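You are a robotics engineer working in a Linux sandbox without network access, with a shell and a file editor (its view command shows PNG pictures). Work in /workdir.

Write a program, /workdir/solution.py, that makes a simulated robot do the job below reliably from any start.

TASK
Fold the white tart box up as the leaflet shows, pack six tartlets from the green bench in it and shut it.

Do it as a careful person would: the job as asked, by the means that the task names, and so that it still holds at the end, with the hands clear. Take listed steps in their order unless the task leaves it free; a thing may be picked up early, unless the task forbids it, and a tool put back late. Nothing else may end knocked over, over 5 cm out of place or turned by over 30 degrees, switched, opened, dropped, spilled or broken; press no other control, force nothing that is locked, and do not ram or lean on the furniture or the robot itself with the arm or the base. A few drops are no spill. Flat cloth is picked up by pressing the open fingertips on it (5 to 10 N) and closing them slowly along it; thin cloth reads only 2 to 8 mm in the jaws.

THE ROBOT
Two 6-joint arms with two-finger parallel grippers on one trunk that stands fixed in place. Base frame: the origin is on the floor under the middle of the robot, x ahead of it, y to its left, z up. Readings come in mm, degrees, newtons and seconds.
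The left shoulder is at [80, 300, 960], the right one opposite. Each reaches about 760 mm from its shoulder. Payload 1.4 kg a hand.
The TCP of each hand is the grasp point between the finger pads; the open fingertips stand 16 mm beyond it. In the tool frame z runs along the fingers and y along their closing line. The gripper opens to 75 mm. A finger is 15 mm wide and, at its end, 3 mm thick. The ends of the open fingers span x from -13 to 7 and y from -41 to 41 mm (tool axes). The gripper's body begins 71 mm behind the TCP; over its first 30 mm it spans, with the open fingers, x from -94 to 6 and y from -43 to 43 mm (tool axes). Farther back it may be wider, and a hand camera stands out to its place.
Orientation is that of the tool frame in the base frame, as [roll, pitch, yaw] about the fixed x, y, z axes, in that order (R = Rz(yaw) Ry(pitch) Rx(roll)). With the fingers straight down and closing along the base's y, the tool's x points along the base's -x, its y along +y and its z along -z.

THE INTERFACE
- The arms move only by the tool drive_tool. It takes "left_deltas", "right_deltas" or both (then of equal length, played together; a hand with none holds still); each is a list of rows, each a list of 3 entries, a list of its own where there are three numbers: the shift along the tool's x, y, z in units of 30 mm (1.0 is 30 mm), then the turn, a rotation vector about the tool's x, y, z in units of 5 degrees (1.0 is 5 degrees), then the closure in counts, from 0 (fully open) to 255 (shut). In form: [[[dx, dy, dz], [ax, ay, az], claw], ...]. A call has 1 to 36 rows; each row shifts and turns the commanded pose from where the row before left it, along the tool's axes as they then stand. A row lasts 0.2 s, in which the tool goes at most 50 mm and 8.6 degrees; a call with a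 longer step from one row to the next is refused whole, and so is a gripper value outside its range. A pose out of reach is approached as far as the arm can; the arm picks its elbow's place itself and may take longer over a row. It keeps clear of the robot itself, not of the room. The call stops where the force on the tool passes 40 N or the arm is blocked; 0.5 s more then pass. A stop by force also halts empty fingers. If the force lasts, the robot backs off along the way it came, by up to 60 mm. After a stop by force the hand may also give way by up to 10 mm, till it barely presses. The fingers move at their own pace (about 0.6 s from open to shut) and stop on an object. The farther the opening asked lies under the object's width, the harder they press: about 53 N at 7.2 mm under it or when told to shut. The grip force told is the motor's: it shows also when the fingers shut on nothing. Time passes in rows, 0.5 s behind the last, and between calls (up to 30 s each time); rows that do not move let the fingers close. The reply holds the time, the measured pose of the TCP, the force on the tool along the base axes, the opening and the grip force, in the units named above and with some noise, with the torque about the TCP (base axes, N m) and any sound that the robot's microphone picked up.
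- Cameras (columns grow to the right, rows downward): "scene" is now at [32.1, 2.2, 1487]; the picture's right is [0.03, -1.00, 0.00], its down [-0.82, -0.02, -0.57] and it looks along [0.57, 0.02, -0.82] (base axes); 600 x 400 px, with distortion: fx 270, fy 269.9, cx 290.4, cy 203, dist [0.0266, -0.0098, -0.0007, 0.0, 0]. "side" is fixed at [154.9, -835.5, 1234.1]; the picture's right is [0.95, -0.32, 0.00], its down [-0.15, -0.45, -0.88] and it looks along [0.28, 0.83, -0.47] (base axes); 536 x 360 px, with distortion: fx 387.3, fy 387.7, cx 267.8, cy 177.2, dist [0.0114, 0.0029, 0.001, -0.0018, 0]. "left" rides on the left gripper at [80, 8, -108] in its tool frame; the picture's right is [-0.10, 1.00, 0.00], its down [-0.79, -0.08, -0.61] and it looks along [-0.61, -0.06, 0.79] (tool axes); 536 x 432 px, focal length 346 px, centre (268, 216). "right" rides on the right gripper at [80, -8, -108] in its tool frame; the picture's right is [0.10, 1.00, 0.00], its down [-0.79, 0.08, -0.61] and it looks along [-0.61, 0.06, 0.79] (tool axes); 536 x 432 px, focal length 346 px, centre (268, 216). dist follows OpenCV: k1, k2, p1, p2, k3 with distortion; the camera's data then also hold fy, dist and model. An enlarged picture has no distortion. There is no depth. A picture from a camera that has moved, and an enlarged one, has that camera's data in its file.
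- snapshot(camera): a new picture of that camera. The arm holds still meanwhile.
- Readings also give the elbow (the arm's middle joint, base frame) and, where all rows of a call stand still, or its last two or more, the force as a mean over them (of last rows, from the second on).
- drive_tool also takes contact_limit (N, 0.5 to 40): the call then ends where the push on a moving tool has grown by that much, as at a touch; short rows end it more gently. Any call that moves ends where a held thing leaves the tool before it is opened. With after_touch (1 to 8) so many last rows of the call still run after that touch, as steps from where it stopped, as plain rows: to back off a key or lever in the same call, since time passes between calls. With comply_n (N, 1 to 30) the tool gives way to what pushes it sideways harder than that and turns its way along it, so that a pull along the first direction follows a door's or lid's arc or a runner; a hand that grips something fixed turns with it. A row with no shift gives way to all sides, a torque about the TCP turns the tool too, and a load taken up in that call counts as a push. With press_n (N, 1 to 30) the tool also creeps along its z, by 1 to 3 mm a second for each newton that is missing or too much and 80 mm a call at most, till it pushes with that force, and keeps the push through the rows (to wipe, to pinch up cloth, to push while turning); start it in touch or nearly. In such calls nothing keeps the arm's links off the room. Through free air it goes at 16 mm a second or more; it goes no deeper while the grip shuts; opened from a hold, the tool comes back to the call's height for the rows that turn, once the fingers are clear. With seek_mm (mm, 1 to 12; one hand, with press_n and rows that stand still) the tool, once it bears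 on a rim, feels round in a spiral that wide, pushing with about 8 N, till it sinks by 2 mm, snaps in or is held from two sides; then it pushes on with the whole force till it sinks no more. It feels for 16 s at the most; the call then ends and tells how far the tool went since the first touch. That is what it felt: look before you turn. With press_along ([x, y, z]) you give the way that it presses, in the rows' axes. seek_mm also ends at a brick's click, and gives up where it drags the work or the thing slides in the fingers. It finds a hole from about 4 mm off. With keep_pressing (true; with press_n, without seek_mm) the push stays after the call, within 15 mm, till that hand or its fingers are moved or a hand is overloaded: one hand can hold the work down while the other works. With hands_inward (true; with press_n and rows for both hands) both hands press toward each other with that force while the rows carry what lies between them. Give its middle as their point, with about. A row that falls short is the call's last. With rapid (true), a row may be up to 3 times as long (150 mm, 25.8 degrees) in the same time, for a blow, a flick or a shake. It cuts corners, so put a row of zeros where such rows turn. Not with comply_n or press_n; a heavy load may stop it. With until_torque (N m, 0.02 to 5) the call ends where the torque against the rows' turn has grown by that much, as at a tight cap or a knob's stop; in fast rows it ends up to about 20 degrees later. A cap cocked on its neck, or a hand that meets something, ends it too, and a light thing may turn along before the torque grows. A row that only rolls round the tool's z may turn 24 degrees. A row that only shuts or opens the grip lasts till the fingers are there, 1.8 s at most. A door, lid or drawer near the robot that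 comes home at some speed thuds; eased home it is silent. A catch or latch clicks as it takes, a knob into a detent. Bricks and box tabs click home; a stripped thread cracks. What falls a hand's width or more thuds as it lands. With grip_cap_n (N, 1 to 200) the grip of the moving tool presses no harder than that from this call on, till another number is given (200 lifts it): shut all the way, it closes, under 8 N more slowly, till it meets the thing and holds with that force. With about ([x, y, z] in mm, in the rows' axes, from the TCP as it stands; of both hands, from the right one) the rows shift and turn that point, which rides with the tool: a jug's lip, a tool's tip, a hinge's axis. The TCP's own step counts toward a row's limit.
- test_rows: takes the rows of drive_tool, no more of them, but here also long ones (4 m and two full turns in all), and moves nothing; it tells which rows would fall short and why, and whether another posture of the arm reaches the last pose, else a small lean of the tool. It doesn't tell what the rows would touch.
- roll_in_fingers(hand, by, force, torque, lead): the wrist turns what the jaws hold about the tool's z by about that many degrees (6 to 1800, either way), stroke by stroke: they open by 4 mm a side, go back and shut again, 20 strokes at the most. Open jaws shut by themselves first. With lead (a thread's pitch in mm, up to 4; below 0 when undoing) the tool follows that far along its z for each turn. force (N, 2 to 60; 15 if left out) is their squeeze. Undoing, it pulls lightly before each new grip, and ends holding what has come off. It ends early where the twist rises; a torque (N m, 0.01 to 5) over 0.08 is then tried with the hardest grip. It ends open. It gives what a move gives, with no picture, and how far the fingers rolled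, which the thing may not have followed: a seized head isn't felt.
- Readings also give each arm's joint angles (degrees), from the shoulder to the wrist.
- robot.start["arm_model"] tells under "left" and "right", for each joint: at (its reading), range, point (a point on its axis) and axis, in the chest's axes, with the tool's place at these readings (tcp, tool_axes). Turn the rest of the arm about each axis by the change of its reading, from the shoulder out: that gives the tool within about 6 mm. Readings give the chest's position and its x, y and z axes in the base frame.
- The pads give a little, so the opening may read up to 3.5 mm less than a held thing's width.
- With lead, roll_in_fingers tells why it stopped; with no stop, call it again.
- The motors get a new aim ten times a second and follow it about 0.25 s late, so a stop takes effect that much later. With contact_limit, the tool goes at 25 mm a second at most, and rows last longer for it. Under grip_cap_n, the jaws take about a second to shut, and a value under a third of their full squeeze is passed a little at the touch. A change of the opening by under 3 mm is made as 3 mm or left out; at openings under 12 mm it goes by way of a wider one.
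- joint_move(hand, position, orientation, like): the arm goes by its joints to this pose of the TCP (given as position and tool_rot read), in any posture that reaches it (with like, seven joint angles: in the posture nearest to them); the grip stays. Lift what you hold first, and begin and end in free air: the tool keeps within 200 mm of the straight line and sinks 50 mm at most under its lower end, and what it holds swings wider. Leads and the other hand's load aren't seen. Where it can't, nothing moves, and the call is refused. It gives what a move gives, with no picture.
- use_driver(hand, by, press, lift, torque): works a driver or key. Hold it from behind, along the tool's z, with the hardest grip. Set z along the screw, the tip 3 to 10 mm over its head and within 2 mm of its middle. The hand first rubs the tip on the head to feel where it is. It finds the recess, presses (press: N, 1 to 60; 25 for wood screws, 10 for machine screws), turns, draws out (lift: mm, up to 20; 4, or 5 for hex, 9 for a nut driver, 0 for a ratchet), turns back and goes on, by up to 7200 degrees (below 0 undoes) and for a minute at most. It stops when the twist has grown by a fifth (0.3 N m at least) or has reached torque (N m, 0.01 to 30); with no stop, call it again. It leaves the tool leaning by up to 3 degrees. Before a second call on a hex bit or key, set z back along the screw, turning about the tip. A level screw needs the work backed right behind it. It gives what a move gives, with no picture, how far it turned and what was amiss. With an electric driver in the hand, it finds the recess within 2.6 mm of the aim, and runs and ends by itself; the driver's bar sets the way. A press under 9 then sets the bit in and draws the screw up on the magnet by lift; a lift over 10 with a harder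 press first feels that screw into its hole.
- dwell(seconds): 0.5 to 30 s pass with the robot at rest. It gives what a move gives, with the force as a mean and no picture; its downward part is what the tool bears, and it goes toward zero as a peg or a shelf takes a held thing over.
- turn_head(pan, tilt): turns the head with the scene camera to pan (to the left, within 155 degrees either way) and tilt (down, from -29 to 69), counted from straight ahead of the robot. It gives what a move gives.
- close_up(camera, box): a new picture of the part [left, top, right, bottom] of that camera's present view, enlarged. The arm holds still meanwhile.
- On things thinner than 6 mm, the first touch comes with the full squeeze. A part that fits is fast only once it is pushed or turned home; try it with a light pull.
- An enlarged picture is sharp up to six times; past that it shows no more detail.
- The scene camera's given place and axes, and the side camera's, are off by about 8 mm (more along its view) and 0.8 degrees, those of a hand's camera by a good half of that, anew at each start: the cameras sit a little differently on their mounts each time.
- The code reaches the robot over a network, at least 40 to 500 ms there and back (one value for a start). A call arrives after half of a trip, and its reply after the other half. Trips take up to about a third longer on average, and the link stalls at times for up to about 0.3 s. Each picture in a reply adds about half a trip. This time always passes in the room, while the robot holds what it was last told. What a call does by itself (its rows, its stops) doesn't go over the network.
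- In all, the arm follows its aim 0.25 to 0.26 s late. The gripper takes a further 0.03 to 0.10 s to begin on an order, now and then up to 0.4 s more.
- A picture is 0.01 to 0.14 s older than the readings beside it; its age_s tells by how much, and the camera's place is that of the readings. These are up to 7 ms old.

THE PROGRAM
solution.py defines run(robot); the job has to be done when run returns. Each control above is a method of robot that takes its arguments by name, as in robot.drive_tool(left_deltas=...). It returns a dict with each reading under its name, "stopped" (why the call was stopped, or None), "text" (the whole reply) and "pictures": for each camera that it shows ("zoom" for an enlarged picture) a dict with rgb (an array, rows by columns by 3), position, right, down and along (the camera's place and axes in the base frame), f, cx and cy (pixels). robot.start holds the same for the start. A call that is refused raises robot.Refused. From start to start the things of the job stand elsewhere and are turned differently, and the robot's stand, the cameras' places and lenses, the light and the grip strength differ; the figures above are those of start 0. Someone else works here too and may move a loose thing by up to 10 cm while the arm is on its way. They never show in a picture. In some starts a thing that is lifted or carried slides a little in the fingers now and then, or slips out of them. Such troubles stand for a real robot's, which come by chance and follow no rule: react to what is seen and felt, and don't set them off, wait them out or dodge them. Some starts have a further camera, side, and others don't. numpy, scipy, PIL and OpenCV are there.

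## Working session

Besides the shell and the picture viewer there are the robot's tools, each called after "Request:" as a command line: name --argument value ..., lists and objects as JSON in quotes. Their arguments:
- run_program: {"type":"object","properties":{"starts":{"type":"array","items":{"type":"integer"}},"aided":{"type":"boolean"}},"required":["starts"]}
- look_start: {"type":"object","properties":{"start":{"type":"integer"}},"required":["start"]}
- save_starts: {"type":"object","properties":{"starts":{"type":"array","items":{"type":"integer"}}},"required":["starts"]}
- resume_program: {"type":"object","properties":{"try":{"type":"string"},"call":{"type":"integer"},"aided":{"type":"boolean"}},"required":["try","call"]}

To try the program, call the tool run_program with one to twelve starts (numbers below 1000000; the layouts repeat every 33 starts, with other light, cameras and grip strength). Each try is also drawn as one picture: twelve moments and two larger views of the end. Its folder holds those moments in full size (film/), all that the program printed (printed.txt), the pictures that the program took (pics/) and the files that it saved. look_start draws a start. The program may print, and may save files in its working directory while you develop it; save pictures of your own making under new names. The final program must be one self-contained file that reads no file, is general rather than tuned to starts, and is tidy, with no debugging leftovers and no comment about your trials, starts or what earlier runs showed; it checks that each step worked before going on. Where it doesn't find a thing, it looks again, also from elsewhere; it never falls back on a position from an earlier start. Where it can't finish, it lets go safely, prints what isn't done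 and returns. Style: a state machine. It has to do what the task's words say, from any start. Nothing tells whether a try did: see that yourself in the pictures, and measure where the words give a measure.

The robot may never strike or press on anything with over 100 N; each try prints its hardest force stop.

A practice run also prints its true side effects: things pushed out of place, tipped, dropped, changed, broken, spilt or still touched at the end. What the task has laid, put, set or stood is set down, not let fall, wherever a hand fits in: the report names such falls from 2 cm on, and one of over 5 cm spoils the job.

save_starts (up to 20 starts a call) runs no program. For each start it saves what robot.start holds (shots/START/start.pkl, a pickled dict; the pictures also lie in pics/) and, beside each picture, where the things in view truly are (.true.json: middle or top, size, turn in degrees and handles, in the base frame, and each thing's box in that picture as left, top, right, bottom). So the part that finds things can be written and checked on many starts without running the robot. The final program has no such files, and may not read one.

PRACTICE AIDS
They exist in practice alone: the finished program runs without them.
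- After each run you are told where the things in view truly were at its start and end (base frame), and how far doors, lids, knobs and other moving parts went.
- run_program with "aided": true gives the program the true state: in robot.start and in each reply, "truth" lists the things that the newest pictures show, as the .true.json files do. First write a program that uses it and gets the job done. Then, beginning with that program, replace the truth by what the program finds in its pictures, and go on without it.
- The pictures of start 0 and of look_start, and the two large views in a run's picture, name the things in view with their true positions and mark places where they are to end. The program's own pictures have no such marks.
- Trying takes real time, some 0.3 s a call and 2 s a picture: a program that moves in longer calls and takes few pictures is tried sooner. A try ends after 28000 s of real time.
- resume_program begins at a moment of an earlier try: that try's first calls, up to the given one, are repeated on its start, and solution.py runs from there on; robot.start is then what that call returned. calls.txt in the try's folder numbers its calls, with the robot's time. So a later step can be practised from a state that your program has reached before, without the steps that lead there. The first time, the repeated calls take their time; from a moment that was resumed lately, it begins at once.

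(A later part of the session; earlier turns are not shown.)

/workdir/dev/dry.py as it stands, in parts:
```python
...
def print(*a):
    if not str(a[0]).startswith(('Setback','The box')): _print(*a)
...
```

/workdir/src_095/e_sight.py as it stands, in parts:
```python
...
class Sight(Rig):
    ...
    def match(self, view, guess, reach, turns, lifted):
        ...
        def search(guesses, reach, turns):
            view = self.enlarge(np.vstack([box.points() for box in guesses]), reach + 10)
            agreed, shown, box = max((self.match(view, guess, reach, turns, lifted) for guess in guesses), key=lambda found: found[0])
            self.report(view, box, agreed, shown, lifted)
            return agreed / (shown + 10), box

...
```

```bash
cd /workdir; grep -h -A4 "^prise wall top" runs/090_*/log.txt runs/095_*/log.txt runs/08[4-9]*/log.txt | grep -v "conf\|^--\|look" | sed 's/  */ /g; s/\[ /[/g; s/ \]/]/g; s/\.\([] ]\)/\1/g; s/box\[[^]]*\] y[0-9]* t[0-9]*//; s/tips //' | cut -c1-150
```

```text
prise wall top 0.3 (0, 15, 1) 55
 > held r [1 -185 -2] [1 -134 -0] err [2 -5 2] F [4 3 26] w 52.0 g 12  iw=0
 !! stopped in row 4 (right hand): the force on the tool passed its limit at 138 N (the readings are from after the stop); the commanded pose is now t
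 ~moved [-84 -34] drive_tool ['start_inner_wall:1398', 'prise:1275']
prise wall top 0.0 (0, 15, 1) 55
 > held r [6 -184 -3] [5 -130 -0] err [5 -2 2] F [2 2 27] w 53.8 g 9  iw=-0
 > tilted r [5 -159 36] [6 -134 1] err [7 -2 -2] F [-2 -3 16] w 42.8 g 6  iw=49
prise wall top 0.4 (0, 15, 1) 55
 > held r [6 -181 -5] [6 -136 -3] err [6 -5 -0] F [3 0 26] w 45.5 g 14  iw=0
 > tilted r [6 -158 36] [6 -134 1] err [6 -2 1] F [-1 -0 19] w 42.3 g 10  iw=51
prise wall top 0.6 (0, 15, 1) 55
 > held r [3 -184 -2] [3 -132 -0] err [4 -4 3] F [3 2 28] w 52.6 g 10  iw=0
 > tilted r [3 -158 41] [3 -131 3] err [5 -2 2] F [-1 -0 19] w 46.5 g 9  iw=49
prise wall top 0.3 (0, 15, 1) 55
 > held r [5 -178 -4] [5 -130 -2] err [5 -2 1] F [2 1 26] w 48.1 g 9  iw=0
 > tilted r [4 -155 36] [5 -130 2] err [4 -1 1] F [-1 -1 18] w 42.2 g 11  iw=51
prise wall top 0.3 (0, 15, 1) 55
 > held r [1 -179 -3] [1 -133 -1] err [-1 -5 1] F [2 1 22] w 45.6 g 9  iw=0
 > tilted r [4 -157 36] [4 -132 2] err [2 -2 1] F [-1 -2 19] w 42.8 g 10  iw=51
prise wall top 0.2 (0, 15, 1) 55
 > held r [1 -180 -4] [1 -138 -1] err [1 -5 1] F [2 0 25] w 42.2 g 10  iw=0
 > tilted r [1 -180 -4] [1 -138 -1] err [1 -5 1] F [2 0 25] w 42.2 g 10  iw=0
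prise wall top 0.3 (0, 15, 1) 55
 > held r [7 -180 -5] [7 -134 -2] err [6 -2 1] F [3 0 26] w 45.7 g 9  iw=0
 > tilted r [7 -159 36] [7 -134 1] err [6 0 2] F [-0 2 22] w 43.0 g 10  iw=53
prise wall top 0.3 (0, 15, 1) 55
 > held r [7 -179 -1] [6 -133 1] err [6 -4 3] F [4 4 27] w 46.4 g 11  iw=0
 > tilted r [7 -156 39] [7 -132 3] err [6 -1 3] F [1 3 21] w 42.8 g 12  iw=54
prise wall top 0.4 (0, 15, 1) 55
 > held r [6 -180 -3] [6 -126 -1] err [7 -4 2] F [3 1 27] w 54.0 g 9  iw=-0
 > tilted r [7 -156 36] [7 -131 2] err [6 -2 -1] F [-2 -3 16] w 42.5 g 10  iw=50
prise wall top 0.3 (0, 15, 1) 55
 > held r [-0 -184 -3] [0 -121 -1] err [1 -4 2] F [3 3 27] w 63.2 g 9  iw=0
 > tilted r [-0 -150 29] [1 -129 1] err [3 2 -10] F [-2 -0 11] w 35.2 g 0  iw=8
prise wall top 0.6 (0, 15, 1) 55
 > held r [5 -183 -3] [5 -119 -1] err [4 -2 1] F [1 1 24] w 64.0 g 11  iw=8
 > tilted r [5 -156 38] [5 -134 7] err [6 -2 -3] F [-2 -4 15] w 37.2 g 8  iw=54
prise wall top 0.3 (0, 15, 1) 55
 > held r [8 -181 -6] [8 -116 -3] err [7 0 -1] F [1 2 26] w 64.2 g 10  iw=0
 > tilted r [6 -147 29] [7 -124 -0] err [6 4 -10] F [-1 -2 15] w 37.4 g 0  iw=-0
prise wall top 0.6 (0, 15, 1) 55
 > held r [6 -179 -5] [5 -119 -3] err [3 -1 -2] F [2 1 25] w 60.5 g 12  iw=-0
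 > tilted r [6 -153 38] [6 -130 5] err [4 -3 -3] F [-2 -3 16] w 39.6 g 10  iw=40
prise wall top 0.3 (0, 15, 1) 55
 > held r [1 -178 -3] [1 -123 -1] err [2 -5 1] F [2 -1 25] w 54.7 g 10  iw=-0
 > tilted r [3 -155 35] [3 -130 1] err [2 -5 -3] F [-2 -6 14] w 42.4 g 10  iw=47
prise wall top 0.5 (0, 15, 1) 55
 > held r [2 -182 -6] [2 -126 -3] err [2 -6 -1] F [2 -0 24] w 55.7 g 11  iw=-0
 > tilted r [3 -137 12] [3 -128 0] err [4 6 -15] F [-3 -2 12] w 14.8 g 0  iw=-0
prise wall top 0.5 (0, 15, 1) 55
 > held r [8 -182 -6] [7 -125 -4] err [6 -5 -1] F [0 -0 24] w 56.8 g 9  iw=-0
 > tilted r [7 -158 36] [7 -132 1] err [6 -5 -3] F [-1 -4 16] w 42.9 g 9  iw=42
prise wall top 0.3 (0, 15, 1) 55
 > held r [4 -178 -4] [3 -122 -2] err [2 -4 1] F [3 2 27] w 56.6 g 10  iw=0
 > tilted r [3 -124 1] err [2 9 -20] F [-1 -1 10] w 0.0 g 45  iw=-1
prise wall top 0.2 (0, 15, 1) 55
 > held r [-0 -179 -3] [-1 -120 -1] err [-0 -4 1] F [1 1 25] w 58.8 g 9  iw=-1
 > tilted r [-0 -154 37] [-0 -129 3] err [0 -5 -2] F [-0 -5 14] w 42.2 g 10  iw=40
prise wall top 0.3 (0, 15, 1) 55
 > held r [4 -180 -4] [4 -125 -1] err [4 -5 1] F [3 2 26] w 55.2 g 12  iw=0
 > tilted r [6 -157 38] [6 -132 4] err [5 -6 -1] F [-0 -6 16] w 42.1 g 12  iw=46
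prise wall top 0.3 (0, 15, 1) 55
 > held r [6 -180 -2] [5 -119 0] err [4 -4 3] F [4 3 28] w 60.4 g 11  iw=0
 > tilted r [6 -152 42] [6 -125 3] err [4 -6 -1] F [0 -3 17] w 48.0 g 12  iw=28
prise wall top 0.5 (0, 15, 1) 55
 > held r [3 -179 -4] [3 -131 -1] err [3 -3 1] F [2 1 28] w 48.5 g 10  iw=0
 > tilted r [3 -157 36] [3 -132 1] err [3 -1 0] F [-0 0 20] w 42.5 g 12  iw=53
prise wall top 0.3 (0, 15, 1) 55
 > held r [5 -179 -5] [4 -134 -3] err [3 -3 -1] F [4 0 25] w 45.4 g 15  iw=0
 > tilted r [7 -156 36] [7 -132 1] err [6 0 1] F [-2 -4 16] w 42.0 g 12  iw=52
```

```bash
cd /workdir; for d in runs/095_start{0,7,11}; do echo "== $d"; sed 's/  */ /g; s/\[ /[/g; s/ \]/]/g; s/\.\([] ]\)/\1/g' $d/log.txt | awk '/packing the six/{p=1} p{print}' | grep -v "^ conf\|!! right\|share" | sed 's/ t0//; s/tips //' | cut -c1-150 | head -24; done
```

```text
== runs/095_start0
@742 packing the six tartlets t=1532/1622
shut (0, 0, 1)
 > over r [-3 42 72] [-4 80 33] err [-0 -3 2] F [-1 3 5] w 54.8 g 0 box[406 -120] y175 bw=90 l=59
 look761 0.36 [410 -127] 174 e [1 0 0] bw=90(90) l=60(59) f=56(58)
@761 lid t=1562/1652
 > under l [-1 -58 95] [-1 -32 120] err [-0 -0 0] F [10 -7 3] w 35.1 g 0 box[406 -119] y175 
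 look773 0.37 [409 -126] 174 e [0 -0 0] bw=89(89) l=65(63) f=96(97)
 > tuck l [2 -59 89] [2 -34 114] err [2 0 2] F [-1 -3 5] w 35.1 g 0 box[406 -119] y175 
 > tuck l [1 -57 83] [1 -32 108] err [2 2 5] F [-1 -5 5] w 35.1 g 0 box[406 -119] y175 
 > tuck l [2 -53 77] [2 -31 100] err [2 6 7] F [-1 -3 4] w 31.4 g 2 box[406 -119] y175 
 > tuck l [1 -50 74] [1 -33 92] err [2 7 9] F [-0 -2 5] w 25.2 g 3 box[405 -119] y175 
 > tuck l [1 -53 68] [2 -32 90] err [3 10 9] F [-0 -1 4] w 30.7 g 3 box[405 -119] y175 
 !! stopped in row 2 (left hand): the held thing left the tool; the commanded pose is now the measured one
SETBACK stopped in row 2 (left hand): the held thing left the tool; the commanded pose is now the measured one ['shut:1990', 'tuck_flap:1969', 'track:
 look792 0.34 [408 -130] 174 e [1 0 -0] bw=51(50) l=44(45) f=72(66)
bring [400 -140] 176.0
 > pinch r [-105 2 31] err [-1 1 -1] F [-2 -2 5] w 2.2 g 52 box[404 -122] y175 
 look805 0.34 [401 -135] 175 e [1 -1 0] f=71(66)
shut (0, 0, 1)
 > over r [-6 41 66] [-6 82 27] err [-5 3 -4] F [-0 2 6] w 56.2 g 1 box[398 -128] y176 bw=90 l=69
 look827 0.39 [401 -135] 175 e [1 -1 0] bw=90(90) l=70(69) f=64(66)
 look829 0.37 [401 -135] 175 e [1 -0 0] bw=87(88) l=71(69) f=64(66)
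 look831 0.37 [401 -134] 175 e [1 1 0] bw=86(88) l=69(66) f=64(66)
@831 lid t=1670/1764
== runs/095_start7
@615 packing the six tartlets t=1346/1405
shut (0, 0, 1)
 > over r [-5 42 71] [-5 81 31] err [0 -1 -0] F [-3 4 6] w 55.4 g 0 box[403 -148] y174 bw=90 l=61
 look634 0.33 [407 -148] 174 e [0 -2 0] bw=90(90) l=62(61) f=56(59)
@634 lid t=1377/1438
 > under l [0 -60 90] [-0 -35 114] err [1 -2 -0] F [10 -9 2] w 35.1 g 1 box[402 -148] y174 
 look646 0.30 [406 -146] 174 e [1 0 -0] bw=84(86) l=76(73) f=85(86)
 > tuck l [0 -63 71] [0 -37 96] err [2 -1 2] F [0 -4 4] w 35.1 g 0 box[401 -150] y174 
 > tuck l [-1 -62 73] [-1 -37 98] err [1 -0 -5] F [2 -4 -4] w 35.1 g 1 box[401 -150] y174 
 > tuck l [1 -61 69] [1 -36 94] err [2 2 0] F [3 -4 3] w 35.1 g 1 box[401 -150] y174 
 > tuck l [1 -61 67] [2 -36 92] err [3 3 5] F [0 -3 4] w 35.1 g 1 box[401 -150] y174 
 > tuck l [0 -60 64] [1 -39 87] err [2 6 5] F [-0 -3 4] w 31.4 g 1 box[401 -150] y174 
 > tuck l [-1 -61 64] [-0 -43 84] err [1 7 6] F [2 -2 4] w 26.5 g 2 box[401 -150] y174 
 > pressed l [-7 -85 35] [-6 -48 53] err [-5 4 9] F [-1 0 4] w 41.6 g 0 box[401 -150] y174 
 look668 0.37 [404 -158] 174 e [-0 -9 0] bw=96(87) l=84(92) f=71(88)
@669 shutting the box t=1425/1503
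== runs/095_start11
@797 packing the six tartlets t=1927/1858
shut (0, 0, 1)
 > over r [-5 47 72] [-5 85 33] err [-4 -1 1] F [-1 3 6] w 54.7 g 1 box[414 -132] y175 bw=91 l=56
 look816 0.31 [409 -131] 175 e [2 -2 -0] wt=83(74) bw=91(91) l=56(56) f=58(58)
@816 lid t=1964/1894
 > under l [-4 -59 100] [-4 -34 124] err [-2 -4 -1] F [9 -8 1] w 35.0 g 0 box[414 -132] y175 
 look828 0.30 [409 -129] 175 e [2 -1 -0] wt=83(74) bw=88(90) l=64(59) f=83(84)
 > tuck l [-4 -57 94] [-4 -32 119] err [-2 -0 2] F [-1 -3 5] w 35.0 g 1 box[414 -132] y175 
 > tuck l [0 -57 77] [0 -32 102] err [3 2 -1] F [2 -4 2] w 35.0 g 1 box[414 -133] y175 
 > tuck l [-2 -57 74] [-2 -33 99] err [2 5 5] F [-1 -2 5] w 35.0 g 0 box[413 -134] y175 
 > tuck l [-2 -60 68] [-1 -35 93] err [2 5 6] F [-0 -2 4] w 35.0 g 0 box[413 -136] y175 
 > tuck l [-1 -62 63] [-1 -40 86] err [1 6 4] F [-1 -1 4] w 31.4 g 1 box[413 -136] y174 
 > tuck l [-3 -64 63] [-3 -44 83] err [-0 6 5] F [1 -1 5] w 28.5 g 1 box[413 -136] y174 
 > pressed l [-6 -90 36] [-6 -52 55] err [-4 2 19] F [-2 -0 9] w 41.8 g 0 box[413 -137] y174 
 look853 0.24 [408 -134] 175 e [2 -1 0] wt=83(74) bw=51(49) l=47(49) f=52(49)
shut (0, 0, 1)
 > over r [2 43 64] [3 84 24] err [0 -2 -7] F [-2 1 3] w 57.3 g 0 box[417 -131] y175 bw=86 l=76
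 look875 0.15 [390 -126] 175 e [-20 2 -0] wt=83(74) bw=100(86) l=50(76) f=60(49)
 look876 0.18 [392 -126] 175 e [-18 2 -0] wt=83(74) bw=98(86) l=52(76) f=59(49)
 look877 0.13 [391 -121] 175 e [-19 7 -0] wt=83(74) bw=93(86) l=57(76) f=59(49)
 look878 0.24 [392 -124] 175 e [-18 4 -0] wt=83(74) bw=96(86) l=55(76) f=56(49)
 look879 0.13 [390 -120] 175 e [-20 7 -0] wt=83(74) bw=93(86) l=58(77) f=60(49)
SETBACK the box cannot be made out ['shut:1990', 'tuck_flap:1954', 'look:1100'] box[417 -131] y175 bw=86 l=77 f=49
 look886 0.24 [412 -128] 175 e [2 -2 -0] iw=96(105) bw=52(51) l=51(51) f=52(49)
```

```bash
cd /workdir; f() { sed 's/  */ /g; s/\[ /[/g; s/ \]/]/g; s/\.\([] ]\)/\1/g' runs/$1/log.txt; }; f 095_start10 | awk '/folding the near back ear/{p=1} p{print}' | cut -c1-200 | head -14; echo; f 095_start11 | awk '/folding the flap/{p=1} p{print} /packing the six/{exit}' | grep -v "^ conf\|^ look" | cut -c1-150 | head -44
```

```text
@638 folding the near back ear t=1100/1145
 conf640 0.26 [365 -183] 170 e [2 -1 -1] 
 > pinch r tips [105 2 32] err [-0 1 3] F [1 -2 6] w 2.2 g 53 box[374 -184] y171 t0 
 ~moved [-1 -40] drive_tool ['raise_back:1595']
 > top r tips [106 25 -3] err [-4 8 4] F [2 5 5] w 2.2 g 53 box[373 -223] y168 t56 bw=56
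 ~moved [1 32] drive_tool ['raise_back:1598']
 ~moved [0 -1] drive_tool ['raise_back:1599', 'let_go:1161']
 look652 0.37 [366 -189] 171 e [1 -1 0] bw=15(19) l=2(-2)
 conf655 0.31 [366 -190] 171 e [1 -1 -0] l=2(-2)
 > pinch r tips [105 1 33] err [-0 1 3] F [1 -1 7] w 2.4 g 53 box[376 -191] y172 t1 
 ~moved [8 19] drive_tool ['raise_back:1595']
 > top r tips [106 24 5] err [-3 4 5] F [2 10 6] w 2.2 g 53 box[383 -171] y169 t49 bw=49
 ~moved [-8 -23] drive_tool ['raise_back:1598']
 !! right hand out of reach, approached as far as the arm can: row 1 (row 1: the arm can't take that pose from this posture; short by 0.0 mm and 3.0 degrees)

@596 folding the flap t=1478/1539
transfer right 0 [363.2 62.2] 50.1 [461.9 -172.8] 127.6
 sight [3.6 3.3 1.8]
 > picked tart-tcp [-2 2.3 -8.2] in box [59 -195 10] tilt 0.0 err [-1.8 -1.1 -4.6] w 40.5 g 6.2
 load [-2 0.8 16.3] [-1.4 -0.6 -0]
 > set tart-tcp [0.9 -0 -5.3] in box [-60 33 15] tilt 1.0 err [-0.2 0.2 0.2] w 40.5 g 5.3
 > left tart-tcp [2.6 4.1 -69.9] in box [-60 33 13] tilt 0.0 err [-1.8 -3.9 0.8] w 54.6 g 0.1
transfer right 24 [423.4 120.4] 49.2 [466.4 -115.9] 74.4
 sight [5.9 6.1 2.6]
 > picked tart-tcp [-2.3 1.7 -13.1] in box [5 -260 10] tilt 0.0 err [-0.2 0.9 -2] w 43.0 g 2.2
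 load [5.6 0.5 19.9] [-1.5 -1.7 0]
 > set tart-tcp [-1.1 1.3 -9.6] in box [-58 -21 17] tilt 1.0 err [0.6 -1.3 2.4] w 43.0 g 2.9
 > left tart-tcp [-1.5 4.8 -76.3] in box [-56 -22 13] tilt 0.0 err [1.5 -2.7 3.1] w 55.0 g 0.0
transfer left 24 [372.4 173.7] -22.0 [352.7 -106.8] -104.3
 sight [-5.9 4 -1]
 > picked tart-tcp [9.2 4.7 -11.7] in box [58 -312 10] tilt 0.0 err [0.7 0.6 0.2] w 43.5 g 2.8
 !! stopped in row 27 (left hand): the held thing left the tool; the commanded pose is now the measured one
SETBACK stopped in row 27 (left hand): the held thing left the tool; the commanded pose is now the measured one ['pack:2001', 'pack_next:1890', 'trans
transfer right 0 [370.4 -91.9] -76.2 [352.6 -106.8] -56.6
 sight [-0.2 0.5 -0.3]
 > picked tart-tcp [0 1.2 -11.5] in box [38 -42 13] tilt 0.0 err [-0.3 0.6 1] w 45.4 g 2.3
 load [-0.7 1.5 22] [2.9 1.1 -0]
 > set tart-tcp [0.9 1.7 -11.7] in box [55 -25 15] tilt 0.0 err [-0.9 0.7 1] w 45.4 g 2.6
 > left tart-tcp [-1.2 -3.5 -74.8] in box [57 -25 13] tilt 0.0 err [0.1 4.2 0.1] w 54.6 g 0.0
transfer left 24 [553 70.3] -25.0 [348.2 -163.6] -98.1
 sight [-1.2 4.5 0.2]
 > picked tart-tcp [7.7 0.7 -9.3] in box [-131 -222 10] tilt 0.0 err [-0.7 0.8 -3.3] w 46.2 g 1.9
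 load [4.1 0.1 19.1] [0.3 1.1 -0]
 > set tart-tcp [1.1 1.1 -11.2] in box [55 31 13] tilt 1.0 err [1 -0.3 1.3] w 46.1 g 1.2
 > left tart-tcp [-0.4 -2 -67.2] in box [55 31 13] tilt 0.0 err [2.5 2.8 -4.7] w 55.0 g 0.0
transfer left 24 [460.2 190.4] -15.3 [409.6 -111.4] 0.4
 sight [-4.5 4 -0.2]
 > picked tart-tcp [28.5 2.5 -17] in box [-49 -331 9] tilt 1.0 err [3 0 3.7] w 0.0 g 5.8
SETBACK the jaws did not close on the tartlet ['pack:2001', 'pack_next:1890', 'transfer:1830'] box[413 -139] y175 t0 
transfer left 24 [482.3 186.8] -15.0 [409.6 -111.5] 0.4
 sight [-4.9 3.1 -0.3]
 > picked tart-tcp [9.7 2.4 -12.3] in box [-49 -331 10] tilt 0.0 err [-0.4 -1.1 0.1] w 41.9 g 4.1
 load [11.3 -3.5 19.7] [-7.5 -4.1 0]
 > set tart-tcp [7.9 4.2 -14.2] in box [-9 -33 13] tilt 0.0 err [-1.8 0.2 0.8] w 41.9 g 4.5
 > left tart-tcp [3.3 7.7 -74] in box [-9 -33 13] tilt 0.0 err [2.8 -3.3 -1.3] w 55.0 g 0.1
transfer left 0 [408.4 245.5] -8.9 [330 12] -16.8
 sight [-6.3 3.7 0.6]
 > picked tart-tcp [4.3 2.9 -10.1] in box [30 -386 10] tilt 0.0 err [2.1 0.3 -1.5] w 46.2 g 1.2
 load [1.6 0.5 19.5] [1.5 0.7 -0]
```

```bash
cd /workdir; python3 - <<'EOF'
import re,glob,numpy as np
np.set_printoptions(precision=1,suppress=True,linewidth=200)
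P=[];S=[]
for f in sorted(glob.glob('runs/09[05]_*/log.txt')):
    hand=None
    for l in open(f):
        if l.startswith('transfer'): hand,tilt=l.split()[1][0],int(l.split()[2])
        m=re.match(r'\s+> (picked|set) tart-tcp \[(.*?)\] in box \[(.*?)\] tilt (\S+) err \[(.*?)\] w (\S+) g (\S+)',l)
        if m:
            v=[*map(float,m[2].split()),*map(float,m[5].split()),float(m[6]),float(m[7]),float(m[3].split()[2])]
            (P if m[1]=='picked' else S).append([int(f[5:8]),int(re.search(r'start(\d+)',f)[1]),hand=='l',tilt]+v)
P=np.array(P);S=np.array(S);print(len(P),len(S))
for A in P,S:
    A=A[A[:,0]==95];print('err mean',A[:,7:10].mean(0),'std',A[:,7:10].std(0),'z sorted',np.sort(A[:,9]))
A=P[P[:,0]==95]
for r in A: print(r[1:12],end='\n')
EOF
```

```text
99 91
err mean [-0.7  0.3 -1.8] std [2.  1.2 2.9] z sorted [-9.6 -8.7 -8.1 -6.8 -6.  -5.4 -5.3 -5.2 -4.6 -3.3 -3.  -2.9 -2.8 -2.5 -2.2 -2.  -2.  -1.9 -1.8 -1.5 -1.3 -1.2 -1.2 -1.  -0.9 -0.9 -0.8 -0.7 -0.5 -0.5 -0.   0.1  0.2  0.2  0.3  0.6  1.   1.3  1.4
  1.4  1.5  1.5  2.   3.7]
err mean [0.4 0.  1.2] std [1.4 1.  1.6] z sorted [-2.7 -1.9 -1.3 -0.9 -0.7 -0.4 -0.2  0.   0.2  0.2  0.3  0.5  0.5  0.7  0.8  0.9  0.9  1.   1.   1.1  1.1  1.1  1.2  1.2  1.2  1.3  1.4  1.5  1.5  1.7  1.7  1.7  1.9  2.4  2.6  2.7  3.   3.   3.2
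  3.3  3.8  6.1]
[ 0.   0.  24.  -1.1  0.6 -9.7 -0.6 -0.8 -5.4 43.7  1.3]
[  0.    1.    8.   -0.3   0.1 -11.7   1.   -0.7  -0.8  38.5   5. ]
[  0.    1.   24.    1.7   0.1 -14.5   1.7   0.2   1.4  45.5   1. ]
[ 0.   1.  24.   4.4 -1.8 -9.  -2.6  2.7 -5.2 43.7  2. ]
[  0.    0.   16.    1.    0.7 -12.8  -1.   -0.2  -0.9  39.2   6. ]
[  0.    1.   24.    1.6  -0.9 -15.1   1.1   0.5   1.4  42.5   3. ]
[  0.    1.   24.   -2.7  -1.4 -16.2   1.8   0.4   1.5  44.    2.1]
[  0.    0.    0.   -1.6   1.1 -11.4   0.7  -0.3  -1.2  44.    2.1]
[ 1.   1.   0.   4.6 -2.8 -9.8 -1.6  0.1 -1.3 44.   2.4]
[  1.    1.   24.   -1.3  -2.7 -12.9   1.8  -0.5  -0.5  42.2   3.4]
[  1.    0.    0.    2.2   4.3 -10.1  -2.1   1.7  -2.8  43.8   2.6]
[  1.    0.   24.    2.7   0.8 -14.5  -2.2   0.5  -0.   44.    1.9]
[  1.    1.    8.    0.2  -5.1 -11.3  -0.8   1.2  -1.2  41.8   3.7]
[  1.    1.   24.    0.6  -4.3 -12.1   0.   -0.1  -0.9  41.6   4.2]
[  1.    1.   24.   -0.6  -3.6 -12.7  -0.6  -0.5  -0.7  42.2   3.7]
[  1.    1.   31.    0.8  -4.2 -10.9   0.    0.5  -3.   43.8   2.5]
[  1.    0.    0.    1.    1.  -13.3  -1.9  -0.1   1.5  43.6   2.3]
[11.   1.   0.   5.7  1.7 -3.4 -3.8  2.8 -8.7 43.5  2.6]
[11.   1.  38.   8.9  3.4 -9.9 -1.  -0.7 -2.  42.2  3.6]
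[ 11.    1.    0.    3.4   3.4 -10.2  -1.3   0.7  -2.2  41.9   3.9]
[ 11.    1.   24.    5.6   1.6 -14.3   2.3   0.3   1.3  41.8   4.3]
[11.   0.   0.  -2.   2.3 -8.2 -1.8 -1.1 -4.6 40.5  6.2]
[ 11.    0.   24.   -2.3   1.7 -13.1  -0.2   0.9  -2.   43.    2.2]
[ 11.    1.   24.    9.2   4.7 -11.7   0.7   0.6   0.2  43.5   2.8]
[ 11.    0.    0.    0.    1.2 -11.5  -0.3   0.6   1.   45.4   2.3]
[11.   1.  24.   7.7  0.7 -9.3 -0.7  0.8 -3.3 46.2  1.9]
[ 11.    1.   24.   28.5   2.5 -17.    3.    0.    3.7   0.    5.8]
[ 11.    1.   24.    9.7   2.4 -12.3  -0.4  -1.1   0.1  41.9   4.1]
[ 11.    1.    0.    4.3   2.9 -10.1   2.1   0.3  -1.5  46.2   1.2]
[ 11.    0.    0.    0.2   2.4 -12.7  -1.2  -0.7   0.3  45.8   1.7]
[  5.    1.   31.    5.6   0.7 -13.6  -1.2   0.2  -0.5  43.3   1.5]
[  5.    1.    0.   -1.3  -0.6 -12.1  -0.4  -0.6   0.2  42.9   2.3]
[ 5.   1.   0.   1.5  1.2 -8.6 -1.8  0.6 -2.9 43.3  2.2]
[  5.    1.    0.    0.7   4.2 -12.3   1.3   0.1   0.6  42.9   1.6]
[ 7.   0.   0.   2.7  1.  -5.6 -1.5  4.2 -6.8 42.6  2.4]
[  7.    0.   24.    5.1   0.3 -11.6  -2.8  -0.2  -2.5  43.3   1.9]
[  7.    0.   24.    2.7   1.8 -12.2  -0.5  -2.1  -1.8  42.    2.7]
[  7.    1.   24.    1.7  -1.  -15.2   2.7   0.7   2.   43.    1.9]
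[ 7.   1.  24.   9.1 -1.2 -8.6 -5.6 -0.6 -5.3 43.3  2. ]
[ 7.   1.  38.   8.2 -1.3 -8.2 -3.9  0.2 -6.  43.7  1.4]
[  7.    0.    0.    2.1   2.1 -11.   -0.4  -0.7  -1.   41.4   3.4]
[ 9.   1.  24.  11.6  1.  -3.9 -6.2  2.7 -9.6 43.2  2.1]
[ 9.   1.  16.   6.6  1.7 -5.  -2.4  1.3 -8.1 43.8  1.3]
[ 9.   1.   0.   2.   4.1 -9.6  0.1 -1.1 -1.9 46.2  2.8]
```

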